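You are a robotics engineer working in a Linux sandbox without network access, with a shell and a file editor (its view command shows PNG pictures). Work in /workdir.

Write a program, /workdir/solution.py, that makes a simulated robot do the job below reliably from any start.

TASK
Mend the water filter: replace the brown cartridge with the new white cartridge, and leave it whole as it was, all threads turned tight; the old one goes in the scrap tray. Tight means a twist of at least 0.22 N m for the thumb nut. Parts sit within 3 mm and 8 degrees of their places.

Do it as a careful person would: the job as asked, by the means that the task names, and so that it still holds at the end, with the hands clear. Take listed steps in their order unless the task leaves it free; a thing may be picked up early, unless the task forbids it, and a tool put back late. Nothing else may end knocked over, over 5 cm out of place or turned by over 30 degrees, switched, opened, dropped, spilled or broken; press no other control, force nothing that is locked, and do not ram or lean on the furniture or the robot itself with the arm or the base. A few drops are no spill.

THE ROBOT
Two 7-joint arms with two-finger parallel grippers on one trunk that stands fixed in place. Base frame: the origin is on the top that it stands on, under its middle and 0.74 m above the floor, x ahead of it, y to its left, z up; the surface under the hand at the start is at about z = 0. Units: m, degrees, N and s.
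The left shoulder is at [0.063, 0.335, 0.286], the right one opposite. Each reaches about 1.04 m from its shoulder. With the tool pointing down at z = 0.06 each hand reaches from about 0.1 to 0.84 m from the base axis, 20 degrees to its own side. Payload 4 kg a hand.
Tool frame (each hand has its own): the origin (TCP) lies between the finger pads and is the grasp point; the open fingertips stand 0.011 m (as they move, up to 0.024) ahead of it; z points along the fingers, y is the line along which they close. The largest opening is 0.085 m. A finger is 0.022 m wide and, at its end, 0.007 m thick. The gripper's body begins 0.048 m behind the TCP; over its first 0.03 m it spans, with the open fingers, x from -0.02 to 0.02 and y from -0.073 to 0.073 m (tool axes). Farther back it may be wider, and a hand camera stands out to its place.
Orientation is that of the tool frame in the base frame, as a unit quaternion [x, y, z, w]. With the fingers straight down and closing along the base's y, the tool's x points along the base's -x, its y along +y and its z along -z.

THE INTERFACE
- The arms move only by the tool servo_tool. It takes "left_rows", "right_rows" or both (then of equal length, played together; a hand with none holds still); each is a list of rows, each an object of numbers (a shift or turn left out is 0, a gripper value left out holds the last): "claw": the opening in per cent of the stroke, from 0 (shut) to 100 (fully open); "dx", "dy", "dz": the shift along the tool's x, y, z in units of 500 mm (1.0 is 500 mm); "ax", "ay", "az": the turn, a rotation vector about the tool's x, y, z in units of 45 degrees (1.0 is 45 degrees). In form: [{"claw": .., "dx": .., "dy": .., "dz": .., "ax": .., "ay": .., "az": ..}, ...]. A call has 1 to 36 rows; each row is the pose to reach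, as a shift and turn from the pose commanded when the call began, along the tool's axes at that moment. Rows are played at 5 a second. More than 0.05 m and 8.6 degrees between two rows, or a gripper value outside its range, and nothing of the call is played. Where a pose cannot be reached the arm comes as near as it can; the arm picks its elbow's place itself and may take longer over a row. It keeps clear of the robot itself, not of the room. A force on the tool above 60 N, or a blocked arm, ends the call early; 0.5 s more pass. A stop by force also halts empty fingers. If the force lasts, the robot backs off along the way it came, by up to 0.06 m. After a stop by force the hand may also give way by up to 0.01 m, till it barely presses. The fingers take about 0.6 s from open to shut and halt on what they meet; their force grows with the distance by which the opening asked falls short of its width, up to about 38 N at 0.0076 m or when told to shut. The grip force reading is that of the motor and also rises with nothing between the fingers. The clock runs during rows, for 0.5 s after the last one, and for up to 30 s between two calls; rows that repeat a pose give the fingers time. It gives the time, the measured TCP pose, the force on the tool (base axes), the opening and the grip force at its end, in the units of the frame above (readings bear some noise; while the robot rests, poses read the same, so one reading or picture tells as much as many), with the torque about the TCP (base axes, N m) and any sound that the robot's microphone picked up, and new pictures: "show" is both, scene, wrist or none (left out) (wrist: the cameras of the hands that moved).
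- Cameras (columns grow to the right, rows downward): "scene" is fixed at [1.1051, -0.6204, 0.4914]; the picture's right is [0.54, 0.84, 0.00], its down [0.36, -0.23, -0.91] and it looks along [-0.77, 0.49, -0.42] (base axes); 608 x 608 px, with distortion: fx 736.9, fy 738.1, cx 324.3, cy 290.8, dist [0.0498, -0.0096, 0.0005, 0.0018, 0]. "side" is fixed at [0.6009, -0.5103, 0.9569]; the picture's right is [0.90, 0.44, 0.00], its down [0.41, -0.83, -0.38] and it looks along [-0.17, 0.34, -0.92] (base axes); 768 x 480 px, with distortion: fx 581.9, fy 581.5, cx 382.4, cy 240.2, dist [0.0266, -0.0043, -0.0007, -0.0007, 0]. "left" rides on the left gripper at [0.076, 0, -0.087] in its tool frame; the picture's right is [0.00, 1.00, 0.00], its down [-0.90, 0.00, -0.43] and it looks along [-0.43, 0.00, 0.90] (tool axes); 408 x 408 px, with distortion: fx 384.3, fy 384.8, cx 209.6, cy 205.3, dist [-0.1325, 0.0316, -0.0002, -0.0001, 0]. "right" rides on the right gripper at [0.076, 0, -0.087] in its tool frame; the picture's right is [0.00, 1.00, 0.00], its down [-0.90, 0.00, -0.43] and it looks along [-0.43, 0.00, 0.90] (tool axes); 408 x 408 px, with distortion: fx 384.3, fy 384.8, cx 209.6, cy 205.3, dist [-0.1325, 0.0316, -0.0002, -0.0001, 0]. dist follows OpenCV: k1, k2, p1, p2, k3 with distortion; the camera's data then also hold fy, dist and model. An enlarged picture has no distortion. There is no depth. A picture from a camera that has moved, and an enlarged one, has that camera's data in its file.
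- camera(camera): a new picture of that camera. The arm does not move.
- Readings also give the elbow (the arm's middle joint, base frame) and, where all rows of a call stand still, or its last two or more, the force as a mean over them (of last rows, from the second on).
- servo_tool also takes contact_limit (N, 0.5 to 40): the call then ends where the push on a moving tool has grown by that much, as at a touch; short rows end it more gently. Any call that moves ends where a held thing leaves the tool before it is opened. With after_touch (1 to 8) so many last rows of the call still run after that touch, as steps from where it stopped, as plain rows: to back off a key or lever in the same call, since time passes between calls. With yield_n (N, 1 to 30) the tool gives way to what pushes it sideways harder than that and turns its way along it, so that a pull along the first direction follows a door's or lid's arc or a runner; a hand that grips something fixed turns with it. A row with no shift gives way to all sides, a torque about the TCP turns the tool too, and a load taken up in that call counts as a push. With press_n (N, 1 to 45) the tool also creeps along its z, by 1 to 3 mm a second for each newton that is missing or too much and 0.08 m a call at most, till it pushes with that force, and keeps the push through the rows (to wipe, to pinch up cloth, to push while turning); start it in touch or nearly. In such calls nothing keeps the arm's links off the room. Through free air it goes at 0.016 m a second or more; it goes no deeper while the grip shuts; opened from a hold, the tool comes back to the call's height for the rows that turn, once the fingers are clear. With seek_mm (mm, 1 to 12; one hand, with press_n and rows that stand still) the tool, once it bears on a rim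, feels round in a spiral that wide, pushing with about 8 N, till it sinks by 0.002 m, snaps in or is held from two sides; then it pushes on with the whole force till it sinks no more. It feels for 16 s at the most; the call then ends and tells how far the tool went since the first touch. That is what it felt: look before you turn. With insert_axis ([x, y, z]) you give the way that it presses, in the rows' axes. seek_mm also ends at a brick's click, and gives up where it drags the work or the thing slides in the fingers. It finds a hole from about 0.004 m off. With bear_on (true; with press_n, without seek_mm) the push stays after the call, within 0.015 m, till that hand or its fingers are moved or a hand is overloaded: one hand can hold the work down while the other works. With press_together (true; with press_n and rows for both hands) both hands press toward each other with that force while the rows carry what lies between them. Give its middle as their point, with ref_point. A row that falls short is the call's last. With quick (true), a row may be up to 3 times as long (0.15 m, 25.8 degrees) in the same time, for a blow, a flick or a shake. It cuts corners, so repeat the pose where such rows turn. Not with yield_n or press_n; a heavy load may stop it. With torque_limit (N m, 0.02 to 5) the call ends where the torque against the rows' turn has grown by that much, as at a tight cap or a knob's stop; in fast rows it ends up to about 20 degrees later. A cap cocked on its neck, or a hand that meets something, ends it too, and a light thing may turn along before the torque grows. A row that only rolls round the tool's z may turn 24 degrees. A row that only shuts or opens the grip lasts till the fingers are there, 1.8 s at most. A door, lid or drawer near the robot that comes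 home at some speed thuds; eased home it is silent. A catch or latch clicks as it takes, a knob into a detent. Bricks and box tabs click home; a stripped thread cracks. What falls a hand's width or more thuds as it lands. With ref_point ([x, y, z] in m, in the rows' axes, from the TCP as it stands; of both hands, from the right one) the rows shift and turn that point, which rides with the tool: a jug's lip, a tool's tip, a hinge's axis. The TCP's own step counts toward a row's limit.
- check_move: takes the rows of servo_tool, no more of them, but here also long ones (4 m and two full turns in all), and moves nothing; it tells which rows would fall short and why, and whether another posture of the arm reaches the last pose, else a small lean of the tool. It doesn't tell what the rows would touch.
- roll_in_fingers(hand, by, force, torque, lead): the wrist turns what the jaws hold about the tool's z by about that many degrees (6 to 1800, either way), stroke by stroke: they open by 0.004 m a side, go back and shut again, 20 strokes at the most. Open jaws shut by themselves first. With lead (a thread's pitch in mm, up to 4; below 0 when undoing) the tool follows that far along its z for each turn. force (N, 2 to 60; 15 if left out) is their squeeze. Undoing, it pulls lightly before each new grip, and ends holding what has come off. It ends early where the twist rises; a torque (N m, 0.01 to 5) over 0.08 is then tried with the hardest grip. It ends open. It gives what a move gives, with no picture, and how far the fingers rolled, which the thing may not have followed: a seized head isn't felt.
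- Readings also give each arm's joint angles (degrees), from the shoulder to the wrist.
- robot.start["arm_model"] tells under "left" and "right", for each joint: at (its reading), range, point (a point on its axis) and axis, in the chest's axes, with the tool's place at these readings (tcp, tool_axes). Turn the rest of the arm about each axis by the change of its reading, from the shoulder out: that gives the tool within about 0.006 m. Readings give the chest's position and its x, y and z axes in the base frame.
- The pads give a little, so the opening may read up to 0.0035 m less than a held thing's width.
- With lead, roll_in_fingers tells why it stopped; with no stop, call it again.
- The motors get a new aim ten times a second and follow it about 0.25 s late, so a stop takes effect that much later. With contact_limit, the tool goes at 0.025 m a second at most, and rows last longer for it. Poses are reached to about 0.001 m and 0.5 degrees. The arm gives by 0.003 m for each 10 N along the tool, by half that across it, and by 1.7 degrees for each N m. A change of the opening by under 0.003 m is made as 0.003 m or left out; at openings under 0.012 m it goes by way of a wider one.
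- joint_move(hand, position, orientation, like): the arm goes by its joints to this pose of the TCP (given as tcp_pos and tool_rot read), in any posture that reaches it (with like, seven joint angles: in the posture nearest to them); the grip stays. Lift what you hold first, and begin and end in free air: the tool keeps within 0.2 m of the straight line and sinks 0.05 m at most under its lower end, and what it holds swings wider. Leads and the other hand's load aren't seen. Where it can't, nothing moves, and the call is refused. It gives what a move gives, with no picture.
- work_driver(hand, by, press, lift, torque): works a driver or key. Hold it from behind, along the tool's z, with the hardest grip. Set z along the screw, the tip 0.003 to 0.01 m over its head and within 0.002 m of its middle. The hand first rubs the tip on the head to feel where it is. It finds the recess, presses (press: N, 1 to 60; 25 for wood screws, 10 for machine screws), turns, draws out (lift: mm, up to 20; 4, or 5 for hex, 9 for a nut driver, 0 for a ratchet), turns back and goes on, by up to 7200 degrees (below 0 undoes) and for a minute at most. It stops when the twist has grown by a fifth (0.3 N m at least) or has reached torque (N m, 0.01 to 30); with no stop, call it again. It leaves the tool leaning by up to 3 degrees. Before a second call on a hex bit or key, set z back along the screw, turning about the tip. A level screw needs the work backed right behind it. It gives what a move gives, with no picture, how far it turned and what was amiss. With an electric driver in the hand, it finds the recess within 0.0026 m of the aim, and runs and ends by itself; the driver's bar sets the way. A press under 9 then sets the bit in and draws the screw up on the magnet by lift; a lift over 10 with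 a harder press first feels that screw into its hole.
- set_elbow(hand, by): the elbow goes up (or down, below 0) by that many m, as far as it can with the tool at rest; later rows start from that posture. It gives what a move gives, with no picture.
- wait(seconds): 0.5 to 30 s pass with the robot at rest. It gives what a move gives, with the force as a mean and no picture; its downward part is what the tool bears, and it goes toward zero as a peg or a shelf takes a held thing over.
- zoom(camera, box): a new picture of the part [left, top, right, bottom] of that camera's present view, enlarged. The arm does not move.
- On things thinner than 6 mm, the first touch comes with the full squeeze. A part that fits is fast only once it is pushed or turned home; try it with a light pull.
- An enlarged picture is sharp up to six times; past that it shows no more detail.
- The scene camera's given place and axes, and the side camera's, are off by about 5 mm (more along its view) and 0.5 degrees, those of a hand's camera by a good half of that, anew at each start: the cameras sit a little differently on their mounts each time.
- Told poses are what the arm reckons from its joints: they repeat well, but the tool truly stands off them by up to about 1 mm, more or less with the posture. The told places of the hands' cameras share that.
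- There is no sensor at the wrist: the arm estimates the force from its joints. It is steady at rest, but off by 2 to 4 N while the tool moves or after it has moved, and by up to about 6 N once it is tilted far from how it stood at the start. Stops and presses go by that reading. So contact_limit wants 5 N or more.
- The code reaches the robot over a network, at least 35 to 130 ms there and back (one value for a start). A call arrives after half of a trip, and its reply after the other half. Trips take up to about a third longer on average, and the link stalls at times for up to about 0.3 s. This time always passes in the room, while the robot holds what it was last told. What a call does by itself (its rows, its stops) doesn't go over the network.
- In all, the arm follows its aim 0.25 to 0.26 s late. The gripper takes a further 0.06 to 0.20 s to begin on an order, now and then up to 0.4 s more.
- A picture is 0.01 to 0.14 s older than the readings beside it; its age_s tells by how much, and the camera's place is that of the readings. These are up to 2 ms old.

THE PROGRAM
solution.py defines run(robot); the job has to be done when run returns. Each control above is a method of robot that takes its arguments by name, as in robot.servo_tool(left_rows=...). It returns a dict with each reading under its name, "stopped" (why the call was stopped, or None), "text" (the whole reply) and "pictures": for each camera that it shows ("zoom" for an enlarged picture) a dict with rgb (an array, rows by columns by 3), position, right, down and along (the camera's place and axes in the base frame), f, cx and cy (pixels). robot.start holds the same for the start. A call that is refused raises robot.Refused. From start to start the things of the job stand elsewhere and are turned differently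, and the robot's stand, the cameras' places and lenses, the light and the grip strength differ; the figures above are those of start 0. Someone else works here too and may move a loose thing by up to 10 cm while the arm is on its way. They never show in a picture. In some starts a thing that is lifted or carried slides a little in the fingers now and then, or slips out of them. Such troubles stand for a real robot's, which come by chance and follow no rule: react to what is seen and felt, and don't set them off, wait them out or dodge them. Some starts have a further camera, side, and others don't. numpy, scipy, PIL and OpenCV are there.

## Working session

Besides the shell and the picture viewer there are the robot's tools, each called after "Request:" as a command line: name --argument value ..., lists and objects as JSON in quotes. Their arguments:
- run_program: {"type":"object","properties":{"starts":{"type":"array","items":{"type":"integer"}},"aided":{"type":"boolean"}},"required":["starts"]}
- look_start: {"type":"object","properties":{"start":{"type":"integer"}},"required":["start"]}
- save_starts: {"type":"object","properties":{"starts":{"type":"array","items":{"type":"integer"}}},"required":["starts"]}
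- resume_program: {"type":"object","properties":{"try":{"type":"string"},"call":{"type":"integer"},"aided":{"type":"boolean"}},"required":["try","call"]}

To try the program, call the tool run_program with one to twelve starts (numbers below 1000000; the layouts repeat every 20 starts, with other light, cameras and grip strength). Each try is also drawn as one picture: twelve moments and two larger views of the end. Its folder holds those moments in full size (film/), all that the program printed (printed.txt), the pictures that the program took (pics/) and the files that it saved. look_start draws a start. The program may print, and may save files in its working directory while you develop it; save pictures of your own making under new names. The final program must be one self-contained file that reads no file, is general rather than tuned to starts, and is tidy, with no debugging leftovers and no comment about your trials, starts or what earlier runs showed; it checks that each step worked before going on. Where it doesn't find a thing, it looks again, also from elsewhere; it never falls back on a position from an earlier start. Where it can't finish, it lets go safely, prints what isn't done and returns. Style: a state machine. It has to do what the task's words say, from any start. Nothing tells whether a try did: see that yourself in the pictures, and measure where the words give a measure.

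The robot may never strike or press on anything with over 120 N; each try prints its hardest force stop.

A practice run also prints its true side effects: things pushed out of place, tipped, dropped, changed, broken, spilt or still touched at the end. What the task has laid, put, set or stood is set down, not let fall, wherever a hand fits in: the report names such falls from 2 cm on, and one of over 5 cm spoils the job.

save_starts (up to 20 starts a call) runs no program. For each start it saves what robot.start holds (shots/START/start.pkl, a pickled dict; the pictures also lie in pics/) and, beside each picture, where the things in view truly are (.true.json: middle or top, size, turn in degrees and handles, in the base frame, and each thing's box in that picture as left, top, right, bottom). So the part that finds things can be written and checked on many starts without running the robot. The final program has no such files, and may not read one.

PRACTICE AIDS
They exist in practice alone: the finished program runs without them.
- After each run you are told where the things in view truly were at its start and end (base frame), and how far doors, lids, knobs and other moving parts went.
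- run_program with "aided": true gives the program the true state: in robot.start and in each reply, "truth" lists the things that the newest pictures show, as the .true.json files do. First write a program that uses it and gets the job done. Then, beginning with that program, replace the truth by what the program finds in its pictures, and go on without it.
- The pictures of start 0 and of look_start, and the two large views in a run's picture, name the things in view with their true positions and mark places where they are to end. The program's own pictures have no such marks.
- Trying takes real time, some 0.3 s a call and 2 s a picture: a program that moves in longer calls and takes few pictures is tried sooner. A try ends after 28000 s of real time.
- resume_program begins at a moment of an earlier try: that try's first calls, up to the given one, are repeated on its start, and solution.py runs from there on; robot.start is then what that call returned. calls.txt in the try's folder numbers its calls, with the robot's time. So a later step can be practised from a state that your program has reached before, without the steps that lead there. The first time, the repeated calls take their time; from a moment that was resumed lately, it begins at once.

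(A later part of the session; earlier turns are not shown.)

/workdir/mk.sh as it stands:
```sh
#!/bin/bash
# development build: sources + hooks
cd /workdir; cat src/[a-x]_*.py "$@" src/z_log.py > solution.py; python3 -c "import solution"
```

```bash
cd /workdir && sed -n 1,330p src/e_job.py
```

```text
# ------------------------------------------------------------------ the job

AS_FOUND = [OLD, COLLAR, HOUSING, NUT]
MENDED = [NEW, COLLAR, HOUSING, NUT]
THREAD = 0.0075                 # how far the nut rises before it is free
NUT_STROKE = 120                # degrees; a whole number of the nut's flats
TIGHT = 0.38                    # N m; well over the twist asked for, and too little to turn the base
MOST_STEPS, MOST_SETBACKS = 120, 20

# Where the hand camera looks, from how far and with what tilt of the tool. The first three cover the table.
SURVEY = (((0.72, -0.17), 0.55, 50), ((0.27, -0.13), 0.42, 0), ((0.42, -0.18), 0.5, 0), ((0.45, -0.18), 0.55, 55),
          ((0.72, -0.17), 0.42, 15), ((0.55, -0.3), 0.45, 5), ((0.85, -0.1), 0.5, 55))


class State(Enum):
    MAKE_ROOM = auto()
    SURVEY = auto()
    CALIBRATE = auto()
    CHOOSE = auto()
    UNSCREW = auto()
    TAKE_OFF = auto()
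    FIND = auto()
    FETCH = auto()
    PARK = auto()
    DISCARD = auto()
    FIT = auto()
    START_NUT = auto()
    SCREW_DOWN = auto()
    TIGHTEN = auto()
    INSPECT = auto()
    RECOVER = auto()
    GIVE_UP = auto()
    END = auto()


def note(*words):
    pass


class Job:
    """What is known of the work, and one method for each state; each returns the next state."""

    def __init__(self, robot):
        self.robot = robot
        self.arm = Arm(robot, "right")
        self.eye = Eye(self.arm)
        self.table = Table()
        self.site = None                # where the filter's axis meets the table
        self.stack = list(AS_FOUND)     # the parts on the rod, from the bottom up
        self.loose = {NEW: None}        # the pose of each part off the rod, or None if it has to be looked for
        self.held = None                # the part in the hand and its pose in the tool's axes
        self.lost_at = None             # where the hand was when a part went missing
        self.nut_rise = 0.0             # how far the nut stands over its seat
        self.surveyed = self.calibrated = self.discarded = self.tight = False

    # -------------------------------------------------------------- moving about

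    def obstacles(self, but=None):
        return self.table.heights(self.site, [(p, pose) for p, pose in self.loose.items() if pose and p != but])

    def hang(self, axes):
        """How far the hand and its load reach under the TCP."""
        lowest = (hand_points(self.arm.gap) @ axes.T)[:, 2].min()
        if self.held:
            lowest = min(lowest, underside(self.held[0], from_tool(self.held[1], np.zeros(3), axes)))
        return -lowest

    def route(self, tcp, axes):
        """Up, across over everything on the way, and down to a pose."""
        start, attitude = self.arm.tcp, self.arm.axes
        near = self.table.distance_to(start, tcp) < (0.05 if angle_of(attitude.T @ axes) < 30 else 0.12)
        level = self.obstacles()[near].max(initial=0) + max(self.hang(attitude), self.hang(axes)) + 0.015
        over = [(drawn_into_reach(on_table(point) + max(point[2], level) * UP, facing), facing)
                for point, facing in ((start, attitude), (tcp, axes))]
        return over + [(tcp, axes)]

    def travel(self, tcp, axes, gap=None, may_unwind=True):
        if np.linalg.norm(tcp - self.arm.tcp) > 0.02 or angle_of(axes.T @ self.arm.axes) > 15:
            for point, facing in self.route(tcp, axes)[:-1]:
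                if min(np.linalg.norm(point - self.arm.tcp), np.linalg.norm(point - tcp)) > 0.002:
                    self.arm.move(point, facing, gap=gap)
        self.arm.move(tcp, axes, gap=gap, rest=True)
        if may_unwind and not self.held and self.arm.wound_up:
            self.arm.unwind()
            self.travel(tcp, axes, gap, may_unwind=False)

    def rated(self, options, part, heights):
        """The options that are within reach, with the cost of what the hand might meet there."""
        hand = hand_points(open_gap(part))
        for cost, tcp, axes in options:
            if within_reach(tcp, axes) and within_reach(tcp + stand_off(axes), axes):
                points = tcp + hand @ axes.T
                overlap = np.maximum(self.table.at(heights, points) - points[:, 2], 0)
                yield Option(cost + 30 * overlap.max() + 2 * overlap.sum(), tcp, axes)

    def best(self, options):
        """The cheapest option that the arm can get to."""
        for option in sorted(options, key=lambda option: option.cost)[:25]:
            _, tcp, axes = option
            if self.arm.can_follow(self.route(tcp + stand_off(axes), axes) + [(tcp, axes)]):
                note("option", round(option.cost, 2), tcp.round(3), "yaw", round(bearing(axes[:, 0])), "z", axes[:, 2].round(2))
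                return option
        raise Setback("no way to reach there")

    def placings(self, spots, may_lie):
        """Rated ways to set the held part down; laying it down also costs what taking it up again will."""
        (part, held), heights = self.held, self.obstacles()
        for cost, tcp, axes in self.rated(placing_options(part, held, spots, may_lie), part, heights):
            pose = from_tool(held, tcp, axes)
            if pose.axis[2] < 0.6:
                cost += min((grasp.cost for grasp in self.rated(grasp_options(part, pose), part, heights)), default=9)
            yield Option(cost, tcp, axes)

    # -------------------------------------------------------------- looking

    def look(self, point=None, radius=None):
        return self.eye.look(point, radius, self.held)

    def views_from(self, viewpoints):
        """Pictures of the table from one viewpoint after the other, entered in the map."""
        for place, distance, tilt in viewpoints:
            axes = hand_axes(outward(on_table(place)), tilt)
            tcp = drawn_into_reach(self.eye.viewpoint(on_table(place), distance, axes), axes)
            self.travel(tcp, axes, None if self.held else STROKE)
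            view = self.look()
            self.table.note(view)
            yield view

    def map_table(self):
        """Map the table afresh."""
        views = list(self.views_from(SURVEY[:3]))
        self.table = Table()
        for view in views:
            self.table.note(view)
        return views

    def places(self, part, centre=None, radius=1.0):
        """Where a part may rest: on the table, away from the other parts, or on the filter's base."""
        region = self.table.extent()
        if centre is not None:
            region = (region | (self.table.distance_to(centre) < 0.02)) & (self.table.distance_to(centre) < radius)
        for other, pose in self.loose.items():
            if pose and other != part:
                region &= self.table.distance_to(middle(other, pose)) > other.radius + 0.005
        levels = np.full(region.shape, 0.003)
        if part in self.loose and self.site is not None:
            region &= self.table.distance_to(self.site) > 0.015
            levels[self.table.distance_to(self.site) < BASE_RADIUS] = BASE_TOP
        return self.table.grid[region] + levels[region][:, None] * UP

    def search(self, part, views):
        """Find a part, or the filter, in the wide pictures as they are taken; enlargements confirm it."""
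        doubtful = []
        for view in views:
            for guess in detect(view, part, self.places(part), part in self.loose)[:3]:
                if guess.score > 0.4:
                    centre = middle(part, guess.pose)
                    fit = self.nearby(self.look(centre, part.height / 2 + 0.04), part, centre, 0.03)
                    note("search", part.name, centre.round(3), f"{guess.edges:.2f} {guess.colour:.2f}", fit and f"{fit.edges:.2f}")
                    if fit and fit.edges > (0.8 if part in self.loose else 0.55):
                        return fit.pose
                    doubtful += [fit] if fit else []
        if not doubtful:
            raise Setback(f"the {part.name} is not to be seen")
        return max(doubtful, key=lambda fit: fit.score).pose

    def nearby(self, view, part, centre, radius):
        """The best fit of a part within `radius` of a place, if it is a good one."""
        fits = detect(view, part, self.places(part, centre, radius), part in self.loose)[:3]
        if part in self.loose:
            fits = [fit_loose(view, part, fit.pose) for fit in fits]
        return max((fit for fit in fits if fit.good), key=lambda fit: fit.score, default=None)

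    def sight_filter(self):
        """Look for the filter from where the hand is, and update its site. Tells whether it has stayed put."""
        body = assembly(self.stack, self.nut_rise)
        fit = fit_resting(self.look(self.site + 0.09 * UP, 0.07), body.shape, Pose(self.site, UP), 0.006, 0.0004)
        note("filter", len(self.stack), (fit.pose.foot * 1000).round(1), f"{fit.edges:.2f} {fit.colour:.2f}")
        if not fit.good:
            fit = self.nearby(self.look(), body, self.site, 0.13)
        if not fit:
            self.surveyed = False
            raise Setback("the filter is not where it was")
        stayed, self.site = np.linalg.norm(on_table(fit.pose.foot) - self.site) < 0.008, on_table(fit.pose.foot)
        if not stayed:
            self.table.note(self.look(), replace=True)
        return stayed

    def over_filter(self, hand_pose, gap=None):
        """Bring the hand to `hand_pose()`, which depends on the filter's site, wherever the filter now stands."""
        for _ in range(3):
            self.travel(*hand_pose(), gap)
            if self.sight_filter():
                return
        raise Setback("the filter keeps moving")

    def above_rod(self, height, yaw=0):
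        return self.site + height * UP, hand_axes(outward(self.site) + yaw)

    def seen_on_rod(self, part):
        """Whether a part is seen in its place on top of the stack."""
        self.travel(*self.above_rod(0.2), STROKE)
        seat = self.site + (part.seat + self.nut_rise * (part == NUT)) * UP
        shape = tuple(drum._replace(edges=drum.edges.replace("b", "")) for drum in part.shape if drum.face)
        fit = fit_outline([self.look(self.site + 0.11 * UP, 0.05)], shape, lambda shift: Pose(seat + shift, UP),
                          [0.002] * 3, 0.004)
        note("on rod", part.name, (fit.values * 1000).round(1), f"{fit.edges:.2f} {fit.colour:.2f}")
        return fit.good and np.linalg.norm(fit.values[:2]) < 0.006 and abs(fit.values[2]) < 0.003

    # -------------------------------------------------------------- holding

    def gripping(self, part):
        return -0.005 < self.arm.gap - 2 * part.radius < 0.003

    def take(self, part, pose, tcp, axes):
        """Lower the open hand to a grasp, and shut it on the part."""
        self.arm.align(tcp + 0.6 * stand_off(axes), axes)
        if not self.arm.feel(tcp, step=0.004, limit=7):
            self.arm.align(tcp, axes)
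        elif np.linalg.norm(self.arm.tcp - tcp) > 0.007:
            raise Setback(f"the hand met something on its way to the {part.name}")
        self.arm.set_gap(0)
        if not self.gripping(part):
            raise Setback(f"the fingers missed the {part.name}")
        foot, axis = to_tool(pose, *self.arm.measured())
        if part.reversible and axis[2] > 0.1:
            foot, axis = foot + part.height * axis, -axis
        self.held = (part, Pose(foot * [1, 0, 1], unit(axis * [1, 0, 1])))

    def check_hold(self):
        """See how the part now sits in the fingers. Tells whether that could be made out."""
        part, pose = self.held
        if not self.gripping(part):
            raise Setback(f"the {part.name} has left the fingers")
        centre = middle(part, from_tool(pose, self.arm.tcp, self.arm.axes))
        fit = fit_held(self.eye.look(centre, max(0.032, 0.62 * part.height)), part, pose)
        note("hold", part.name, (fit.pose.foot * 1000).round(1), f"slant {slant_of(fit.pose):.1f} was", (pose.foot * 1000).round(1), f"{slant_of(pose):.1f}", f"{fit.edges:.2f}")
        if fit.edges > 0.7:
            self.held = (part, fit.pose)
        return fit.edges > 0.7

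    def held_squarely(self):
        """Whether the grasp will do to thread the part over the rod."""
        part, pose = self.held
        top = pose.foot + part.height * pose.axis
        return abs(slant_of(pose)) < (4 if part == NUT else 12) and abs(top[0]) < (0.003 if part == NUT else 0.008)

    def let_go(self, part):
        self.held = None
        self.arm.set_gap(open_gap(part))
        self.arm.move(self.arm.tcp + stand_off(self.arm.axes), step=0.012, rest=True)

    def put_down(self, merits, level, may_lie):
        """Set the held part down on a good place of the map that `merits()` gives, after a fresh look at it."""
        for _ in range(5):
            if not np.isfinite(merits()).any():
                self.map_table()
            part, held = self.held
            spots = [(cost, place + level * UP) for cost, place in self.table.best_spots(merits())]
            _, tcp, axes = self.best(self.placings(spots, may_lie))
            planned = from_tool(held, tcp, axes)
            self.travel(drawn_into_reach(tcp + stand_off(axes), axes), axes)
            self.table.note(self.look(), replace=True)
            if np.isfinite(self.table.at(merits(slack=0.005), middle(part, planned))):
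                break
        else:
            raise Setback(f"no free place for the {part.name}")
        self.check_hold()
        axes = squared(axes, self.held[1], planned.axis)
        tcp = planned.foot - axes @ self.held[1].foot
        self.arm.move(tcp + 0.016 * UP, axes, step=0.015)
        if not self.arm.feel(tcp - 0.012 * UP):
            raise Setback(f"nothing bore the {part.name}")
        note("touch", ((self.arm.tcp - tcp) * 1000).round(1))
        if self.arm.tcp[2] > tcp[2] + 0.013:
            raise Setback(f"something is in the way of the {part.name}")
        self.loose[part] = resting(part, on_table(middle(part, planned)) + level * UP,
                                   UP if planned.axis[2] > 0.6 else planned.axis)
        self.let_go(part)

    def table_merits(self, slack=0.0):
        """Rate bare wood near the filter, with room for the hand all round, where the hand can point straight down."""
        bare = self.table.grown(self.table.depth_in(self.table.maps["wood"]) > 0.006, 0.01)
        room = self.table.depth_in(bare & (self.obstacles() == 0))
        inland = np.minimum(self.table.depth_in(self.table.extent()), 0.12)
        merit = 12 * np.minimum(room, 0.075) + 4 * inland - 1.5 * self.table.distance_to(self.site)
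        handy = abs(self.table.distance_to(SHOULDER) - 0.47) < 0.18 + slack
        return np.where(handy & (room > 0.04 - 2 * slack), merit, -np.inf)

    def tray_merits(self, slack=0.0):
        room = self.table.depth_in(self.table.maps["tray"])
        return np.where(room > 0.033 - slack, 20 * room, -np.inf)

    # -------------------------------------------------------------- the rod and the nut

    def threading(self, height, back=0.0):
        """The hand's pose that holds the part upright with its foot at that height, over the rod or short of it."""
        axes = squared(hand_axes(outward(self.site)), self.held[1], UP)
        return self.site + height * UP - back * heading(outward(self.site)) - axes @ self.held[1].foot, axes

    def sight_rod(self):
        """With the held part just short of the rod, see exactly where the rod's end is."""
        self.over_filter(lambda: self.threading(ROD_TOP + 0.016, back=self.held[0].radius + 0.014))
        tip = fit_outline([self.look(self.site + ROD_TOP * UP, 0.02)], ROD_TIP,
                          lambda shift: Pose(self.site + shift, UP), [0.002, 0.002, 0.0002], 0.002)
        note("tip", (tip.values * 1000).round(1), f"{tip.edges:.2f}")
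        if tip.good:
            self.site = on_table(tip.pose.foot)

    def foot_height(self):
        return from_tool(self.held[1], self.arm.tcp, self.arm.axes).foot[2]

    def lower_through(self, *stages):
        """Lower the held part's foot to one (height, step) after the other. Tells whether it met something."""
        return any(self.arm.feel(self.arm.tcp - (self.foot_height() - height) * UP, step)
                   for height, step in stages if self.foot_height() > height + 0.001)

    def seat_on_rod(self):
        """Lower the held part from over the rod to its seat; where it catches, feel round for the way on."""
        part = self.held[0]
        entry = ROD_TOP - part.shape[0].low * (part == HOUSING)
        seat = part.seat + THREAD * (part == NUT)
        self.arm.align(*self.threading(ROD_TOP + 0.005))
        if part == HOUSING and not self.lower_through((entry + 0.005, 0.004)):
            self.arm.align(*self.threading(entry + 0.005))
        for _ in range(4):
            self.lower_through((max(entry - 0.016, seat + 0.006), 0.0015), (seat + 0.006, 0.004), (seat - 0.008, 0.0015))
            self.check_hold()
            note("seat", part.name, ((from_tool(self.held[1], *self.arm.measured()).foot - self.site - seat * UP) * 1000).round(1), self.arm.read("contact_force"))
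            if self.foot_height() < seat + 0.0025:
```

```bash
cd /workdir && sed -n 330,630p src/e_job.py; cat src/z_log.py; cat dev.py
```

```text
            if self.foot_height() < seat + 0.0025:
                return
            self.arm.play([row()] * 5, press_n=8, seek_mm=3)
        raise Setback(f"the {part.name} did not go down to its seat")

    def nut_grasp(self):
        """The nut's pose on the rod, and where the TCP goes to take it."""
        pose = Pose(self.site + (NUT.seat + self.nut_rise) * UP, UP)
        return pose, grasp_tcp(NUT, pose, hand_axes(0))

    def go_to_nut(self, yaw):
        """Take hold of the nut on the rod, with the hand turned by `yaw` from its easiest attitude."""
        self.over_filter(lambda: self.above_rod(0.19, yaw), open_gap(NUT))
        pose, tcp = self.nut_grasp()
        self.take(NUT, pose, tcp, hand_axes(outward(self.site) + yaw))
        self.held = None

    def regrip_nut(self, turned):
        """After a stroke of so many degrees, open, go back and take the nut again."""
        self.nut_rise = float(np.clip(self.nut_rise + PITCH * turned / 360, 0, THREAD + 0.002))
        if self.arm.roll(-turned, gap=open_gap(NUT)):
            raise Setback(self.arm.reply["stopped"])
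        self.arm.move(on_table(self.arm.tcp) + self.nut_grasp()[1][2] * UP, gap=0)
        self.arm.set_gap(0)
        if not self.gripping(NUT):
            raise Setback("the fingers missed the thumb nut")

    def comes_free(self):
        """Try what is in the fingers with a light pull, and go back if it is fast."""
        start = self.arm.tcp
        fast = self.arm.feel(start + 0.007 * UP, step=0.001)
        note("pull", fast, round((self.arm.tcp[2] - start[2]) * 1000, 1), round(self.nut_rise * 1000, 1))
        if fast:
            self.arm.move(start)
        return not fast

    def lift_off(self):
        """Draw the held part off the rod."""
        self.arm.move(self.arm.tcp + (ROD_TOP + 0.015 - self.foot_height()) * UP, step=0.012, rest=True)
        self.stack.remove(self.held[0])
        self.check_hold()

    def wanted(self):
        """The part that has to go on the rod next, if any."""
        if OLD not in self.stack and self.discarded and len(self.stack) < len(MENDED):
            return MENDED[len(self.stack)]
        return None

    # -------------------------------------------------------------- the states

    def make_room(self):
        """Move the idle hand aside, and bring the working arm into an easy posture."""
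        idle = Arm(self.robot, "left")
        idle.move(idle.tcp + 0.06 * UP)
        idle.move(IDLE_PLACE)
        self.arm.unwind()
        return State.SURVEY

    def survey(self):
        """Map the table and find the filter."""
        views = self.map_table()
        self.eye.wood_tint = float(np.mean([view.wood_tint for view in views]))
        views = itertools.chain(views[-1:], self.views_from(SURVEY[3:] + SURVEY[:2]))
        self.site, self.surveyed = on_table(self.search(assembly(self.stack, self.nut_rise), views).foot), True
        return State.CHOOSE

    def calibrate(self):
        """Find how the camera really sits on the hand, from pictures of the filter at three rolls of the wrist."""
        self.over_filter(lambda: self.above_rod(0.27))
        views = [self.look(self.site + 0.07 * UP, 0.09)]
        self.arm.move(self.site + 0.19 * UP, rest=True)
        for degrees in (0, 115, -230):
            if degrees:
                self.arm.roll_wrist(degrees)
                self.arm.move(self.arm.tcp, rest=True)
            views.append(self.look(self.site + NUT.seat * UP, 0.05))
        self.arm.roll_wrist(115)
        fit = fit_mount(views, assembly(self.stack).shape, self.site)
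        note("mount", (fit.pose.foot * 1000).round(1), (fit.values[3:6] * 1000).round(1), np.degrees(fit.values[6:]).round(2), f"{fit.edges:.2f}")
        if fit.edges < 0.65:
            raise Setback("the pictures of the filter do not agree")
        self.eye.mount, self.site, self.calibrated = fit.values[3:], on_table(fit.pose.foot), True
        return State.CHOOSE

    def choose(self):
        """Decide from what is known what has to be done next."""
        if not self.surveyed:
            return State.SURVEY
        if not self.calibrated:
            return State.CALIBRATE
        if self.held:
            if self.held_squarely() and self.held[0] in (OLD, self.wanted()):
                return State.DISCARD if self.held[0] == OLD else State.FIT
            return State.PARK
        if None in self.loose.values():
            return State.FIND
        if OLD in self.stack:
            return State.UNSCREW if NUT in self.stack else State.TAKE_OFF
        if self.stack != MENDED or not self.discarded:
            return State.FETCH
        return State.INSPECT if self.tight else State.SCREW_DOWN

    def unscrew(self):
        """Turn the nut off the rod, stroke by stroke, and lift it away."""
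        self.go_to_nut(-NUT_STROKE / 2)
        self.tight = False
        for _ in range(36):
            if self.arm.roll(NUT_STROKE):
                raise Setback("the thumb nut could not be turned")
            grip_height = self.arm.tcp[2] - self.nut_grasp()[0].foot[2]
            if self.nut_rise > 0.85 * THREAD and self.comes_free():
                self.held, self.nut_rise = (NUT, Pose(grip_height * UP, -UP)), THREAD
                self.lift_off()
                return State.CHOOSE
            self.regrip_nut(NUT_STROKE)
        raise Setback("the thumb nut does not come off")

    def take_off(self):
        """Take the top part of the stack and draw it off the rod."""
        part = self.stack[-1]
        self.over_filter(lambda: self.above_rod(0.18), open_gap(part))
        pose, axes = Pose(self.site + part.seat * UP, UP), hand_axes(outward(self.site))
        self.take(part, pose, grasp_tcp(part, pose, axes), axes)
        if not self.comes_free():
            self.held = None
            raise Setback(f"the {part.name} is fast")
        self.lift_off()
        return State.CHOOSE

    def find(self):
        """Look for a part whose place is not known: on the rod, where it went missing, and all over the table."""
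        part = next(part for part, pose in self.loose.items() if pose is None)
        viewpoints = SURVEY
        if self.lost_at is not None:
            if np.linalg.norm(on_table(self.lost_at) - self.site) < 0.02 and self.seen_on_rod(part):
                self.stack.append(part)
                del self.loose[part]
                return State.CHOOSE
            viewpoints = ((self.lost_at[:2], 0.38, 0),) + SURVEY
        self.loose[part], self.lost_at = self.search(part, self.views_from(viewpoints)), None
        if part == OLD:
            self.discarded = self.table.in_tray(OLD, self.loose[OLD])
        return State.CHOOSE

    def fetch(self):
        """Take up the part that is needed next, after a last look at it from close by."""
        part = self.wanted() or OLD
        for _ in range(4):
            pose = self.loose[part]
            _, tcp, axes = self.best(self.rated(grasp_options(part, pose), part, self.obstacles(but=part)))
            self.travel(tcp + stand_off(axes), axes, open_gap(part))
            fit = fit_loose(self.look(middle(part, pose), part.height / 2 + 0.03), part, pose)
            note("loose", part.name, (middle(part, fit.pose) * 1000).round(1), fit.pose.axis.round(2), f"{fit.edges:.2f} {fit.colour:.2f}")
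            if not fit.good:
                fit = self.nearby(self.look(), part, middle(part, pose), 0.13)
            if not fit:
                self.loose[part], self.lost_at = None, tcp
                raise Setback(f"the {part.name} is not where it was")
            self.loose[part] = fit.pose
            if (np.linalg.norm(middle(part, fit.pose) - middle(part, pose)) < 0.012
                    and angle_between(fit.pose.axis, pose.axis) < 8):
                break
        else:
            raise Setback(f"the {part.name} keeps moving")
        _, tcp, axes = min(grasp_options(part, fit.pose), key=lambda option: angle_of(option.axes.T @ axes))
        self.take(part, fit.pose, tcp, axes)
        del self.loose[part]
        self.arm.move(drawn_into_reach(self.arm.tcp + 0.025 * UP, axes), step=0.01, rest=True)
        self.check_hold()
        return State.CHOOSE

    def park(self):
        """Set the held part down on the table, for later or to take it afresh."""
        self.put_down(self.table_merits, 0.0, may_lie=True)
        return State.CHOOSE

    def discard(self):
        """Stand the old cartridge in the scrap tray."""
        self.put_down(self.tray_merits, TRAY_FLOOR, may_lie=False)
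        self.discarded = True
        return State.CHOOSE

    def fit(self):
        """Thread the held part over the rod and lower it to its seat."""
        part = self.held[0]
        self.sight_rod()
        if not self.check_hold() or not self.held_squarely():
            return State.PARK
        self.arm.move(*self.threading(ROD_TOP + 0.012))
        self.seat_on_rod()
        if part == NUT:
            return State.START_NUT
        self.stack.append(part)
        self.let_go(part)
        if not self.seen_on_rod(part):
            self.loose[self.stack.pop()], self.lost_at = None, self.site
            raise Setback(f"the {part.name} is not on its seat")
        return State.CHOOSE

    def start_nut(self):
        """Turn the nut, which has just been set on the rod, about its own axis till its thread has caught."""
        held, pivot = self.held, from_tool(self.held[1], self.arm.tcp, self.arm.axes).foot
        self.nut_rise, self.held = THREAD - 0.5 * PITCH, None
        self.stack.append(NUT)
        for degrees in (90, -180):
            swings = [turn(UP, angle) for angle in np.linspace(0, degrees, 25)[1:]]
            poses = [(pivot + swing @ (self.arm.tcp - pivot), swing @ self.arm.axes) for swing in swings]
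            if self.arm.play(self.arm.rows_through(poses)):
                raise Setback("the thumb nut could not be turned")
            note("start", degrees, self.arm.read("tcp_pos"), self.arm.read("contact_force"))
        if self.comes_free():
            self.held = held
            raise Setback("the thumb nut has not caught its thread")
        self.let_go(NUT)
        return State.SCREW_DOWN

    def screw_down(self):
        """Run the nut most of the way down in quick strokes."""
        self.go_to_nut(NUT_STROKE / 2)
        while self.nut_rise > 1.2 * PITCH and not self.arm.roll(-NUT_STROKE, rate=12, torque_limit=0.35):
            self.regrip_nut(-NUT_STROKE)
        note("run down to", round(self.nut_rise * 1000, 1))
        return State.TIGHTEN

    def tighten(self):
        """Turn the nut on till it takes the whole twist, and takes it again at a second try."""
        for _ in range(int(self.nut_rise / PITCH) + 3):
            self.tight = self.arm.screw(360, TIGHT) and self.arm.screw(30, TIGHT)
            self.nut_rise = 0.0 if self.tight else max(self.nut_rise - PITCH, 0.0)
            if self.tight:
                self.let_go(NUT)
                return State.CHOOSE
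        raise Setback("the thumb nut does not get tight")

    def inspect(self):
        """See that the nut sits on the housing and the old cartridge in the tray, and move clear."""
        self.over_filter(lambda: self.above_rod(0.2), STROKE)
        if not self.seen_on_rod(NUT):
            self.nut_rise = 0.7 * THREAD
            return State.UNSCREW
        place = middle(OLD, self.loose[OLD])
        self.loose[OLD] = self.search(OLD, self.views_from(((place[:2], 0.36, 0),) + SURVEY))
        self.discarded = self.table.in_tray(OLD, self.loose[OLD])
        if not self.discarded:
            return State.CHOOSE
        print("Done: the white cartridge is in, the thumb nut is tight and the brown cartridge is in the scrap tray.")
        return State.END

    def recover(self):
        """Free the hand, or note that its load is gone, and rise clear of everything."""
        if self.held:
            part = self.held[0]
            self.stack = [seated for seated in self.stack if seated != part]
            if not self.gripping(part):
                self.held, self.loose[part], self.lost_at = None, None, self.arm.tcp
        if not self.held and self.arm.gap > 0.01:
            self.arm.set_gap(self.arm.gap + 0.012)
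        rise = max(0.03, 0.16 + self.hang(self.arm.axes) - self.arm.tcp[2]) if self.arm.tcp[2] < 0.3 else 0.0
        clear = drawn_into_reach(self.arm.tcp + rise * UP, self.arm.axes)
        wound_up = self.arm.wound_up
        self.arm.play(self.arm.rows_to(clear, self.arm.axes, 0.012))
        if wound_up:
            self.arm.unwind()
        return State.CHOOSE

    def give_up(self):
        """Set down what is in the hand, move clear, and tell what is left undone."""
        with contextlib.suppress(Setback, self.robot.Refused):
            self.recover()
            if self.held:
                self.park()
        with contextlib.suppress(Setback, self.robot.Refused):
            if self.held:
                self.arm.feel(on_table(self.arm.tcp), step=0.005)
                self.let_go(self.held[0])
            self.recover()
        undone = [f"the {part.name} is not fitted" for part in MENDED if part not in self.stack]
        undone += ["the thumb nut is not tight"] * (not self.tight)
        undone += ["the brown cartridge is not in the scrap tray"] * (not self.discarded)
        print("Not done:", "; ".join(undone) or "the last check of the work")
        return State.END


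def run(robot):
    job, state = Job(robot), State.MAKE_ROOM
    steps = setbacks = 0
    while state is not State.END:
        steps += state is not State.CHOOSE
        if steps > MOST_STEPS or setbacks > MOST_SETBACKS:
            state = State.GIVE_UP
        try:
            state = getattr(job, state.name.lower())()
        except (Setback, robot.Refused) as trouble:
            print(f"Setback in {state.name}: {trouble}")
            setbacks, state = setbacks + 1, State.RECOVER


# ---- development hooks (not part of the final program)
import pickle, traceback, base64, zlib
LOG = []
NOTE = {'time': 0.0}
TIME_LIMIT = globals().get('TIME_LIMIT', 1300)
_look = Eye.look
def _logged_look(self, point=None, radius=None, load=None):
    v = _look(self, point, radius, load)
    names = [f.name for f in traceback.extract_stack()[-4:-1]]
    data = {k: x for k, x in v.data.items() if k != 'rgb'}
    data['png'] = cv2.imencode('.png', np.asarray(v.data['rgb']))[1]
    with open('log.pkl', 'ab') as f:
        pickle.dump(dict(tag='/'.join(names), pic=data, hand=v.hand, mount=self.mount.copy(), tint=self.wood_tint, time=self.arm.reply['time'],
                    load=v.load and (v.load[0].name, tuple(v.load[1])), point=point, truth=NOTE.get('truth')), f)
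    LOG.append(1)
    return v
Eye.look = _logged_look
class _Stop(BaseException): pass
class _Spy:
    def __init__(self, robot): self._r = robot
    def __getattr__(self, name):
        f = getattr(self._r, name)
        if not callable(f) or name == 'Refused': return f
        def g(**k):
            if NOTE['time'] > TIME_LIMIT or NOTE.get('calls', 0) > 2500: raise _Stop()
            NOTE['calls'] = NOTE.get('calls', 0) + 1
            r = f(**k)
            if r.get('truth'): NOTE['truth'] = r['truth']
            if r.get('time') is not None: NOTE['time'] = r['time']
            NOTE['moves'] = NOTE.get('moves', 0) + 1
            if r.get('stopped') and 'as much as was asked' not in r['stopped']: note('   stopped:', r['stopped'][:110])
            if 'out of reach' in r.get('text', '') and name != 'check_move': note('   short:', [l for l in r['text'].splitlines() if 'out of reach' in l][0][60:200])
            return r
        return g
_PARTS = {p.name: p for p in (OLD, NEW, COLLAR, HOUSING, NUT)}
def _dump(job):
    plain = {k: v for k, v in job.__dict__.items() if k not in ('make_room', 'robot', 'arm', 'eye', 'table', 'stack', 'loose', 'held')}
    lens = {k: v for k, v in job.eye.lens.items() if k != 'rgb'}
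    return dict(plain=plain, stack=[p.name for p in job.stack], loose={p.name: q and tuple(q) for p, q in job.loose.items()},
                held=job.held and (job.held[0].name, tuple(job.held[1])), maps=job.table.maps, arm=(job.arm.tcp, job.arm.axes),
                eye=(job.eye.mount, job.eye.wood_tint, job.eye.offset, job.eye.attitude, lens), reply={k: v for k, v in job.arm.reply.items() if k.startswith('right_') or k in ('time', 'stopped')})
def _restore(robot, d):
    job = object.__new__(Job); job.__dict__.update(d['plain']); job.robot = robot
    job.arm = object.__new__(Arm); job.arm.robot, job.arm.side, job.arm.reply = robot, 'right', d['reply']; job.arm.tcp, job.arm.axes = d['arm']
    job.eye = object.__new__(Eye); job.eye.arm = job.arm
    job.eye.mount, job.eye.wood_tint, job.eye.offset, job.eye.attitude, job.eye.lens = d['eye']; job.eye.lens['rgb'] = np.zeros((408, 408, 3))
    job.table = Table(); job.table.maps = d['maps']
    job.stack = [_PARTS[n] for n in d['stack']]; job.loose = {_PARTS[n]: q and Pose(*q) for n, q in d['loose'].items()}
    job.held = d['held'] and (_PARTS[d['held'][0]], Pose(*d['held'][1]))
    return job
def _hook(state):
    method = getattr(Job, state.name.lower())
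    def hooked(self):
        note(f"[{NOTE['time']:.0f}] {state.name} call {NOTE.get('moves', 0)}")
        with open('states.pkl', 'ab') as f:
            pickle.dump((NOTE.get('moves', 0), state.name, base64.b64encode(zlib.compress(pickle.dumps(_dump(self))))), f)
        return method(self)
    setattr(Job, state.name.lower(), hooked)
for _s in State:
    if _s not in (State.CHOOSE, State.END): _hook(_s)
_run = run
def run(robot):
    global Job
    spy = _Spy(robot)
    if 'RESUME' in globals():
        NOTE['moves'] = RESUME[0]
        job = _restore(spy, pickle.loads(zlib.decompress(base64.b64decode(RESUME[2]))))
        job.make_room = lambda: State[RESUME[1]]
        Job = lambda robot: job
    try:
        _run(spy)
    except _Stop:
        print('DEV STOP')


def note(*words):
    with open('notes.txt', 'a') as f:
        print(*words, f'#{len(LOG)}', file=f)
_print = print
def print(*words, **k):
    if 'file' not in k: note(*words)
    _print(*words, **k)
np.set_printoptions(suppress=True)
MOST_SETBACKS = globals().get('DEV_SETBACKS', 6)
MOST_STEPS = 50
import pickle,json,glob,time,os,sys
exec(''.join(open(f).read() for f in sorted(glob.glob('src/[a-x]_*.py'))))
np.set_printoptions(precision=2,suppress=True,linewidth=170)
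PARTS={p.name:p for p in (OLD,NEW,COLLAR,HOUSING,NUT)}
def draw(view,shape,pose,im=None,col=(0,255,0)):
    im=bgr(view) if im is None else im
    for p in view.edges(shape,pose)[1]: cv2.circle(im,(int(p[0]*8),int(p[1]*8)),5,col,-1,cv2.LINE_AA,3)
    return im
def bgr(view): return np.asarray(view.data['rgb'])[:,:,::-1].copy()
def label(im,t): cv2.putText(im,str(t),(5,25),0,0.8,(0,0,255),2); return im
def sheet(ims,cols,size,out='pics/m.png'):
    ims=[cv2.resize(i,(size,size),interpolation=cv2.INTER_AREA) for i in ims]
    while len(ims)%cols: ims.append(np.zeros_like(ims[0]))
    cv2.imwrite(out,np.vstack([np.hstack(ims[i:i+cols]) for i in range(0,len(ims),cols)]))
def load(s):
    d=pickle.load(open(f'shots/{s}/start.pkl','rb')); T={}
    for f in glob.glob(f'shots/{s}/pics/*.true.json'):
        for t in json.load(open(f))['things']: T.setdefault(t['name'],t)
    return d,T
def log(run):
    L=[]
    with open(sorted(glob.glob(f'runs/*{run}/log.pkl'))[-1],'rb') as f:
        while True:
            try: L.append(pickle.load(f))
            except EOFError: return L
def view(l,mount=None):
    d=dict(l['pic']); d['rgb']=cv2.imdecode(d['png'],1)
    return View(d,l['mount'] if mount is None else mount,l['hand'],l['load'] and (PARTS[l['load'][0]],Pose(*l['load'][1])),l['tint'])
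def true(l,name):
    for t in l['truth'] or []:
        if t['name']==name: return t

def drawfit(v,shape,pose,im=None):
    im=bgr(v) if im is None else im
    scale=v.pixels_per_metre(pose.foot+pose.axis*shape[0].high)
    marks,px,nm=v.edges(shape,pose,max(0.0012,2.5/scale))
    if len(px)==0: return im
    t,w=v.nearest_edges(px,nm,max(0.0005*scale,1.5))
    ok=w*(abs(((px-t)*nm).sum(1))/max(0.0005*scale,0.9)<1)
    for p,o in zip(px,ok): cv2.circle(im,(int(p[0]*8),int(p[1]*8)),8,(0,int(255*o),int(255*(1-o))),-1,cv2.LINE_AA,3)
    return im
def notes(run): return open(sorted(glob.glob(f'runs/*{run}/notes.txt'))[-1]).read().splitlines()
def states(run):
    import zlib,base64
    S=[]
    with open(sorted(glob.glob(f'runs/*{run}/states.pkl'))[-1],'rb') as f:
        while True:
            try: s=pickle.load(f)
            except EOFError: return S
            S.append((s[0],s[1],pickle.loads(zlib.decompress(base64.b64decode(s[2])))))
```

```bash
cd /workdir && ./mk.sh && nproc && free -g | head -2 && df -h /workdir | tail -1 && ls runs
```

```text
2
               total        used        free      shared  buff/cache   available
Mem:               3           0           3           0           0           3
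/dev/vda        252G  2.2G   79G   3% /
002_start0
003_start0
004_start2
005_start4
007_start2
008_start2
009_start2
010_start2
011_start2
012_start100
012_start103
012_start107
012_start108
012_start109
012_start110
012_start113
012_start117
013_start120
013_start124
013_start129
014_start120
014_start124
014_start131
014_start135
015_start120
016_start120
017_start120
```

Request:
run_program --starts '[141,143,148,149,153,156]' --aided true

```text
start 141: the program ran to its end; ended at 741 s after 458 calls; force stops 0; side effects: none; picture: runs/018_start141/film.png
truly, at the start (base frame, m): filter base middle [0.5, -0.207, 0.065], turned -41.0 degrees; white cartridge middle [0.722, -0.104, 0.048], turned 136.0 degrees; sealing collar middle [0.499, -0.215, 0.105], turned -41.0 degrees; filter housing middle [0.499, -0.215, 0.07], turned -41.0 degrees; thumb nut middle [0.499, -0.215, 0.127], turned -41.0 degrees; brown cartridge middle [0.499, -0.215, 0.06], turned -41.0 degrees; scrap top [0.287, -0.079, 0.004], turned 6.0 degrees; filter leaflet middle [0.533, 0.112, 0.133], turned 0.0 degrees; small blue board middle [0.765, -0.114, 0.005], turned 1.0 degrees; teal shorts middle [0.524, 0.322, 0.031], its own corners (two of the hem, then the upper outer ends) [[0.491, 0.269, 0.001], [0.591, 0.23, 0.001], [0.593, 0.406, 0.001], [0.462, 0.349, 0.002]], the middle of its top edge [0.439, 0.407, 0.001], 20% lying open; scrap tray middle [0.287, -0.079, 0.015], turned 6.0 degrees; drip hose middle [0.83, 0.025, 0.003]; drip hose middle [0.83, 0.078, 0.003]
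truly, at the end (base frame, m): filter base middle [0.498, -0.207, 0.065], turned -20.0 degrees; white cartridge middle [0.5, -0.214, 0.06], turned 147.0 degrees; sealing collar middle [0.5, -0.214, 0.105], turned -17.0 degrees; filter housing middle [0.5, -0.214, 0.07], turned -20.0 degrees; thumb nut middle [0.5, -0.214, 0.127], turned -24.0 degrees; brown cartridge middle [0.284, -0.077, 0.042], turned -4.0 degrees; scrap top [0.287, -0.079, 0.004], turned 6.0 degrees; scrap tray middle [0.287, -0.079, 0.015], turned 6.0 degrees; filter leaflet middle [0.533, 0.112, 0.133], turned 0.0 degrees; teal shorts middle [0.524, 0.322, 0.031], its own corners (two of the hem, then the upper outer ends) [[0.491, 0.269, 0.001], [0.591, 0.23, 0.001], [0.593, 0.406, 0.001], [0.462, 0.349, 0.002]], the middle of its top edge [0.439, 0.407, 0.001], 20% lying open
Setback in TAKE_OFF: stopped in row 6 (right hand): the held thing left the tool; the commanded pose is now the measured one
Setback in FETCH: the fingers missed the thumb nut
Done: the white cartridge is in, the thumb nut is tight and the brown cartridge is in the scrap tray.

start 143: the program ran to its end; ended at 783 s after 454 calls; force stops 0; side effects: none; picture: runs/018_start143/film.png
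truly, at the start (base frame, m): filter base middle [0.427, -0.168, 0.065], turned -58.0 degrees; white cartridge middle [0.715, -0.255, 0.019], turned 180.0 degrees; sealing collar middle [0.423, -0.175, 0.105], turned -58.0 degrees; filter housing middle [0.423, -0.175, 0.07], turned -58.0 degrees; thumb nut middle [0.423, -0.175, 0.127], turned -58.0 degrees; brown cartridge middle [0.423, -0.175, 0.06], turned -58.0 degrees; scrap top [0.194, -0.164, 0.004], turned -11.0 degrees; filter leaflet middle [0.43, 0.065, 0.133], turned 0.0 degrees
truly, at the end (base frame, m): filter base middle [0.426, -0.169, 0.065], turned -59.0 degrees; white cartridge middle [0.424, -0.177, 0.06], turned -164.0 degrees; sealing collar middle [0.423, -0.176, 0.105], turned -56.0 degrees; filter housing middle [0.423, -0.176, 0.07], turned -58.0 degrees; thumb nut middle [0.423, -0.176, 0.127], turned -138.0 degrees; brown cartridge middle [0.219, -0.165, 0.042], turned 25.0 degrees; scrap top [0.194, -0.164, 0.004], turned -11.0 degrees; scrap tray middle [0.194, -0.164, 0.015], turned -11.0 degrees; filter leaflet middle [0.43, 0.065, 0.133], turned 0.0 degrees; teal shorts middle [0.424, 0.272, 0.031], its own corners (two of the hem, then the upper outer ends) [[0.391, 0.219, 0.001], [0.491, 0.18, 0.001], [0.493, 0.356, 0.001], [0.362, 0.299, 0.002]], the middle of its top edge [0.339, 0.357, 0.001], 20% lying open
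Setback in FETCH: the housing is not where it was
Done: the white cartridge is in, the thumb nut is tight and the brown cartridge is in the scrap tray.

start 148: the program ran to its end; ended at 841 s after 492 calls; force stops 0; side effects: none; picture: runs/018_start148/film.png
truly, at the start (base frame, m): filter base middle [0.562, -0.262, 0.065], turned -48.0 degrees; white cartridge middle [0.873, -0.232, 0.02], turned 19.0 degrees; sealing collar middle [0.56, -0.269, 0.105], turned -48.0 degrees; filter housing middle [0.56, -0.269, 0.07], turned -48.0 degrees; thumb nut middle [0.56, -0.269, 0.127], turned -48.0 degrees; brown cartridge middle [0.56, -0.269, 0.06], turned -48.0 degrees; scrap top [0.296, -0.199, 0.004], turned -26.0 degrees; filter leaflet middle [0.53, 0.065, 0.133], turned 0.0 degrees; teal shorts middle [0.524, 0.272, 0.031], its own corners (two of the hem, then the upper outer ends) [[0.491, 0.219, 0.001], [0.591, 0.18, 0.001], [0.593, 0.356, 0.001], [0.462, 0.299, 0.002]], the middle of its top edge [0.439, 0.357, 0.001], 20% lying open; small blue board middle [0.761, -0.127, 0.005], turned -2.0 degrees; drip hose middle [0.83, 0.028, 0.003]; scrap tray middle [0.296, -0.199, 0.015], turned -26.0 degrees; drip hose middle [0.83, -0.025, 0.003]
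truly, at the end (base frame, m): filter base middle [0.56, -0.262, 0.065], turned -48.0 degrees; white cartridge middle [0.558, -0.269, 0.06], turned 115.0 degrees; sealing collar middle [0.558, -0.269, 0.105], turned -53.0 degrees; filter housing middle [0.558, -0.27, 0.07], turned -48.0 degrees; thumb nut middle [0.558, -0.269, 0.127], turned -122.0 degrees; brown cartridge middle [0.311, -0.204, 0.042], turned -16.0 degrees; scrap top [0.296, -0.199, 0.004], turned -26.0 degrees; scrap tray middle [0.296, -0.199, 0.015], turned -26.0 degrees; filter leaflet middle [0.53, 0.065, 0.133], turned 0.0 degrees; teal shorts middle [0.524, 0.272, 0.031], its own corners (two of the hem, then the upper outer ends) [[0.491, 0.219, 0.001], [0.591, 0.18, 0.001], [0.593, 0.356, 0.001], [0.462, 0.299, 0.002]], the middle of its top edge [0.439, 0.357, 0.001], 20% lying open; drip hose middle [0.39, -0.195, -0.207]; small blue board middle [0.761, -0.127, 0.005], turned -2.0 degrees
Setback in TAKE_OFF: stopped in row 4 (right hand): the held thing left the tool; the commanded pose is now the measured one
Setback in TAKE_OFF: stopped in row 11 (right hand): the held thing left the tool; the commanded pose is now the measured one
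Setback in FETCH: the fingers missed the sealing collar
Done: the white cartridge is in, the thumb nut is tight and the brown cartridge is in the scrap tray.

start 149: the program ran to its end; ended at 852 s after 514 calls; force stops 0; side effects: none; picture: runs/018_start149/film.png
truly, at the start (base frame, m): filter base middle [0.478, -0.168, 0.065], turned 32.0 degrees; white cartridge middle [0.832, -0.148, 0.048], turned 59.0 degrees; sealing collar middle [0.484, -0.171, 0.105], turned 32.0 degrees; filter housing middle [0.484, -0.171, 0.07], turned 32.0 degrees; thumb nut middle [0.484, -0.171, 0.127], turned 32.0 degrees; brown cartridge middle [0.484, -0.171, 0.06], turned 32.0 degrees; scrap top [0.24, -0.079, 0.004], turned -1.0 degrees; filter leaflet middle [0.53, 0.115, 0.133], turned 0.0 degrees; teal shorts middle [0.524, 0.322, 0.031], its own corners (two of the hem, then the upper outer ends) [[0.491, 0.269, 0.001], [0.591, 0.23, 0.001], [0.593, 0.406, 0.001], [0.462, 0.349, 0.002]], the middle of its top edge [0.439, 0.407, 0.001], 20% lying open; scrap tray middle [0.24, -0.079, 0.015], turned -1.0 degrees
truly, at the end (base frame, m): filter base middle [0.478, -0.167, 0.065], turned 32.0 degrees; white cartridge middle [0.485, -0.17, 0.06], turned 67.0 degrees; sealing collar middle [0.486, -0.17, 0.105], turned 32.0 degrees; filter housing middle [0.486, -0.17, 0.07], turned 83.0 degrees; thumb nut middle [0.485, -0.17, 0.127], turned -50.0 degrees; brown cartridge middle [0.256, -0.073, 0.042], turned 65.0 degrees; scrap top [0.24, -0.079, 0.004], turned -1.0 degrees; scrap tray middle [0.24, -0.079, 0.015], turned -1.0 degrees; filter leaflet middle [0.53, 0.115, 0.133], turned 0.0 degrees; teal shorts middle [0.524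, 0.322, 0.031], its own corners (two of the hem, then the upper outer ends) [[0.491, 0.269, 0.001], [0.591, 0.23, 0.001], [0.593, 0.406, 0.001], [0.462, 0.349, 0.002]], the middle of its top edge [0.439, 0.407, 0.001], 20% lying open
Setback in TAKE_OFF: stopped in row 7 (right hand): the held thing left the tool; the commanded pose is now the measured one
Setback in FIT: stopped in row 4 (right hand): the held thing left the tool; the commanded pose is now the measured one
Done: the white cartridge is in, the thumb nut is tight and the brown cartridge is in the scrap tray.

start 153: the program ran to its end; ended at 677 s after 406 calls; force stops 0; side effects: none; picture: runs/018_start153/film.png
truly, at the start (base frame, m): filter base middle [0.497, -0.179, 0.065], turned 7.0 degrees; white cartridge middle [0.635, -0.198, 0.048], turned -28.0 degrees; sealing collar middle [0.501, -0.185, 0.105], turned 7.0 degrees; filter housing middle [0.501, -0.185, 0.07], turned 7.0 degrees; thumb nut middle [0.501, -0.185, 0.127], turned 7.0 degrees; brown cartridge middle [0.501, -0.185, 0.06], turned 7.0 degrees; scrap top [0.182, -0.135, 0.004], turned 7.0 degrees; filter leaflet middle [0.429, 0.057, 0.133], turned -2.0 degrees
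truly, at the end (base frame, m): filter base middle [0.497, -0.179, 0.065], turned 7.0 degrees; white cartridge middle [0.501, -0.185, 0.06], turned -24.0 degrees; sealing collar middle [0.501, -0.185, 0.105], turned 5.0 degrees; filter housing middle [0.501, -0.185, 0.07], turned 6.0 degrees; thumb nut middle [0.501, -0.185, 0.127], turned 41.0 degrees; brown cartridge middle [0.196, -0.132, 0.042], turned 43.0 degrees; scrap top [0.182, -0.135, 0.004], turned 7.0 degrees; scrap tray middle [0.182, -0.135, 0.015], turned 7.0 degrees; filter leaflet middle [0.429, 0.057, 0.133], turned -2.0 degrees; teal shorts middle [0.424, 0.272, 0.031], its own corners (two of the hem, then the upper outer ends) [[0.391, 0.219, 0.001], [0.491, 0.18, 0.001], [0.493, 0.356, 0.001], [0.362, 0.299, 0.002]], the middle of its top edge [0.339, 0.357, 0.001], 20% lying open
Setback in PARK: stopped in row 8 (right hand): the held thing left the tool; the commanded pose is now the measured one
Done: the white cartridge is in, the thumb nut is tight and the brown cartridge is in the scrap tray.

start 156: the program ran to its end; ended at 726 s after 414 calls; force stops 0; side effects: none; picture: runs/018_start156/film.png
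truly, at the start (base frame, m): filter base middle [0.466, -0.209, 0.065], turned 46.0 degrees; white cartridge middle [0.687, -0.084, 0.048], turned -170.0 degrees; sealing collar middle [0.473, -0.21, 0.105], turned 46.0 degrees; filter housing middle [0.473, -0.21, 0.07], turned 46.0 degrees; thumb nut middle [0.473, -0.21, 0.127], turned 46.0 degrees; brown cartridge middle [0.473, -0.21, 0.06], turned 46.0 degrees; scrap top [0.23, -0.135, 0.004], turned -4.0 degrees; filter leaflet middle [0.48, 0.065, 0.133], turned 0.0 degrees; scrap tray middle [0.23, -0.135, 0.015], turned -4.0 degrees
truly, at the end (base frame, m): filter base middle [0.466, -0.209, 0.065], turned 46.0 degrees; white cartridge middle [0.473, -0.21, 0.06], turned -176.0 degrees; sealing collar middle [0.473, -0.21, 0.105], turned 46.0 degrees; filter housing middle [0.474, -0.21, 0.07], turned 47.0 degrees; thumb nut middle [0.473, -0.21, 0.127], turned -150.0 degrees; brown cartridge middle [0.236, -0.138, 0.042], turned 78.0 degrees; scrap top [0.23, -0.135, 0.004], turned -4.0 degrees; scrap tray middle [0.23, -0.135, 0.015], turned -4.0 degrees; filter leaflet middle [0.48, 0.065, 0.133], turned 0.0 degrees; teal shorts middle [0.474, 0.272, 0.031], its own corners (two of the hem, then the upper outer ends) [[0.441, 0.219, 0.001], [0.541, 0.18, 0.001], [0.543, 0.356, 0.001], [0.412, 0.299, 0.002]], the middle of its top edge [0.389, 0.357, 0.001], 20% lying open
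Done: the white cartridge is in, the thumb nut is tight and the brown cartridge is in the scrap tray.
```

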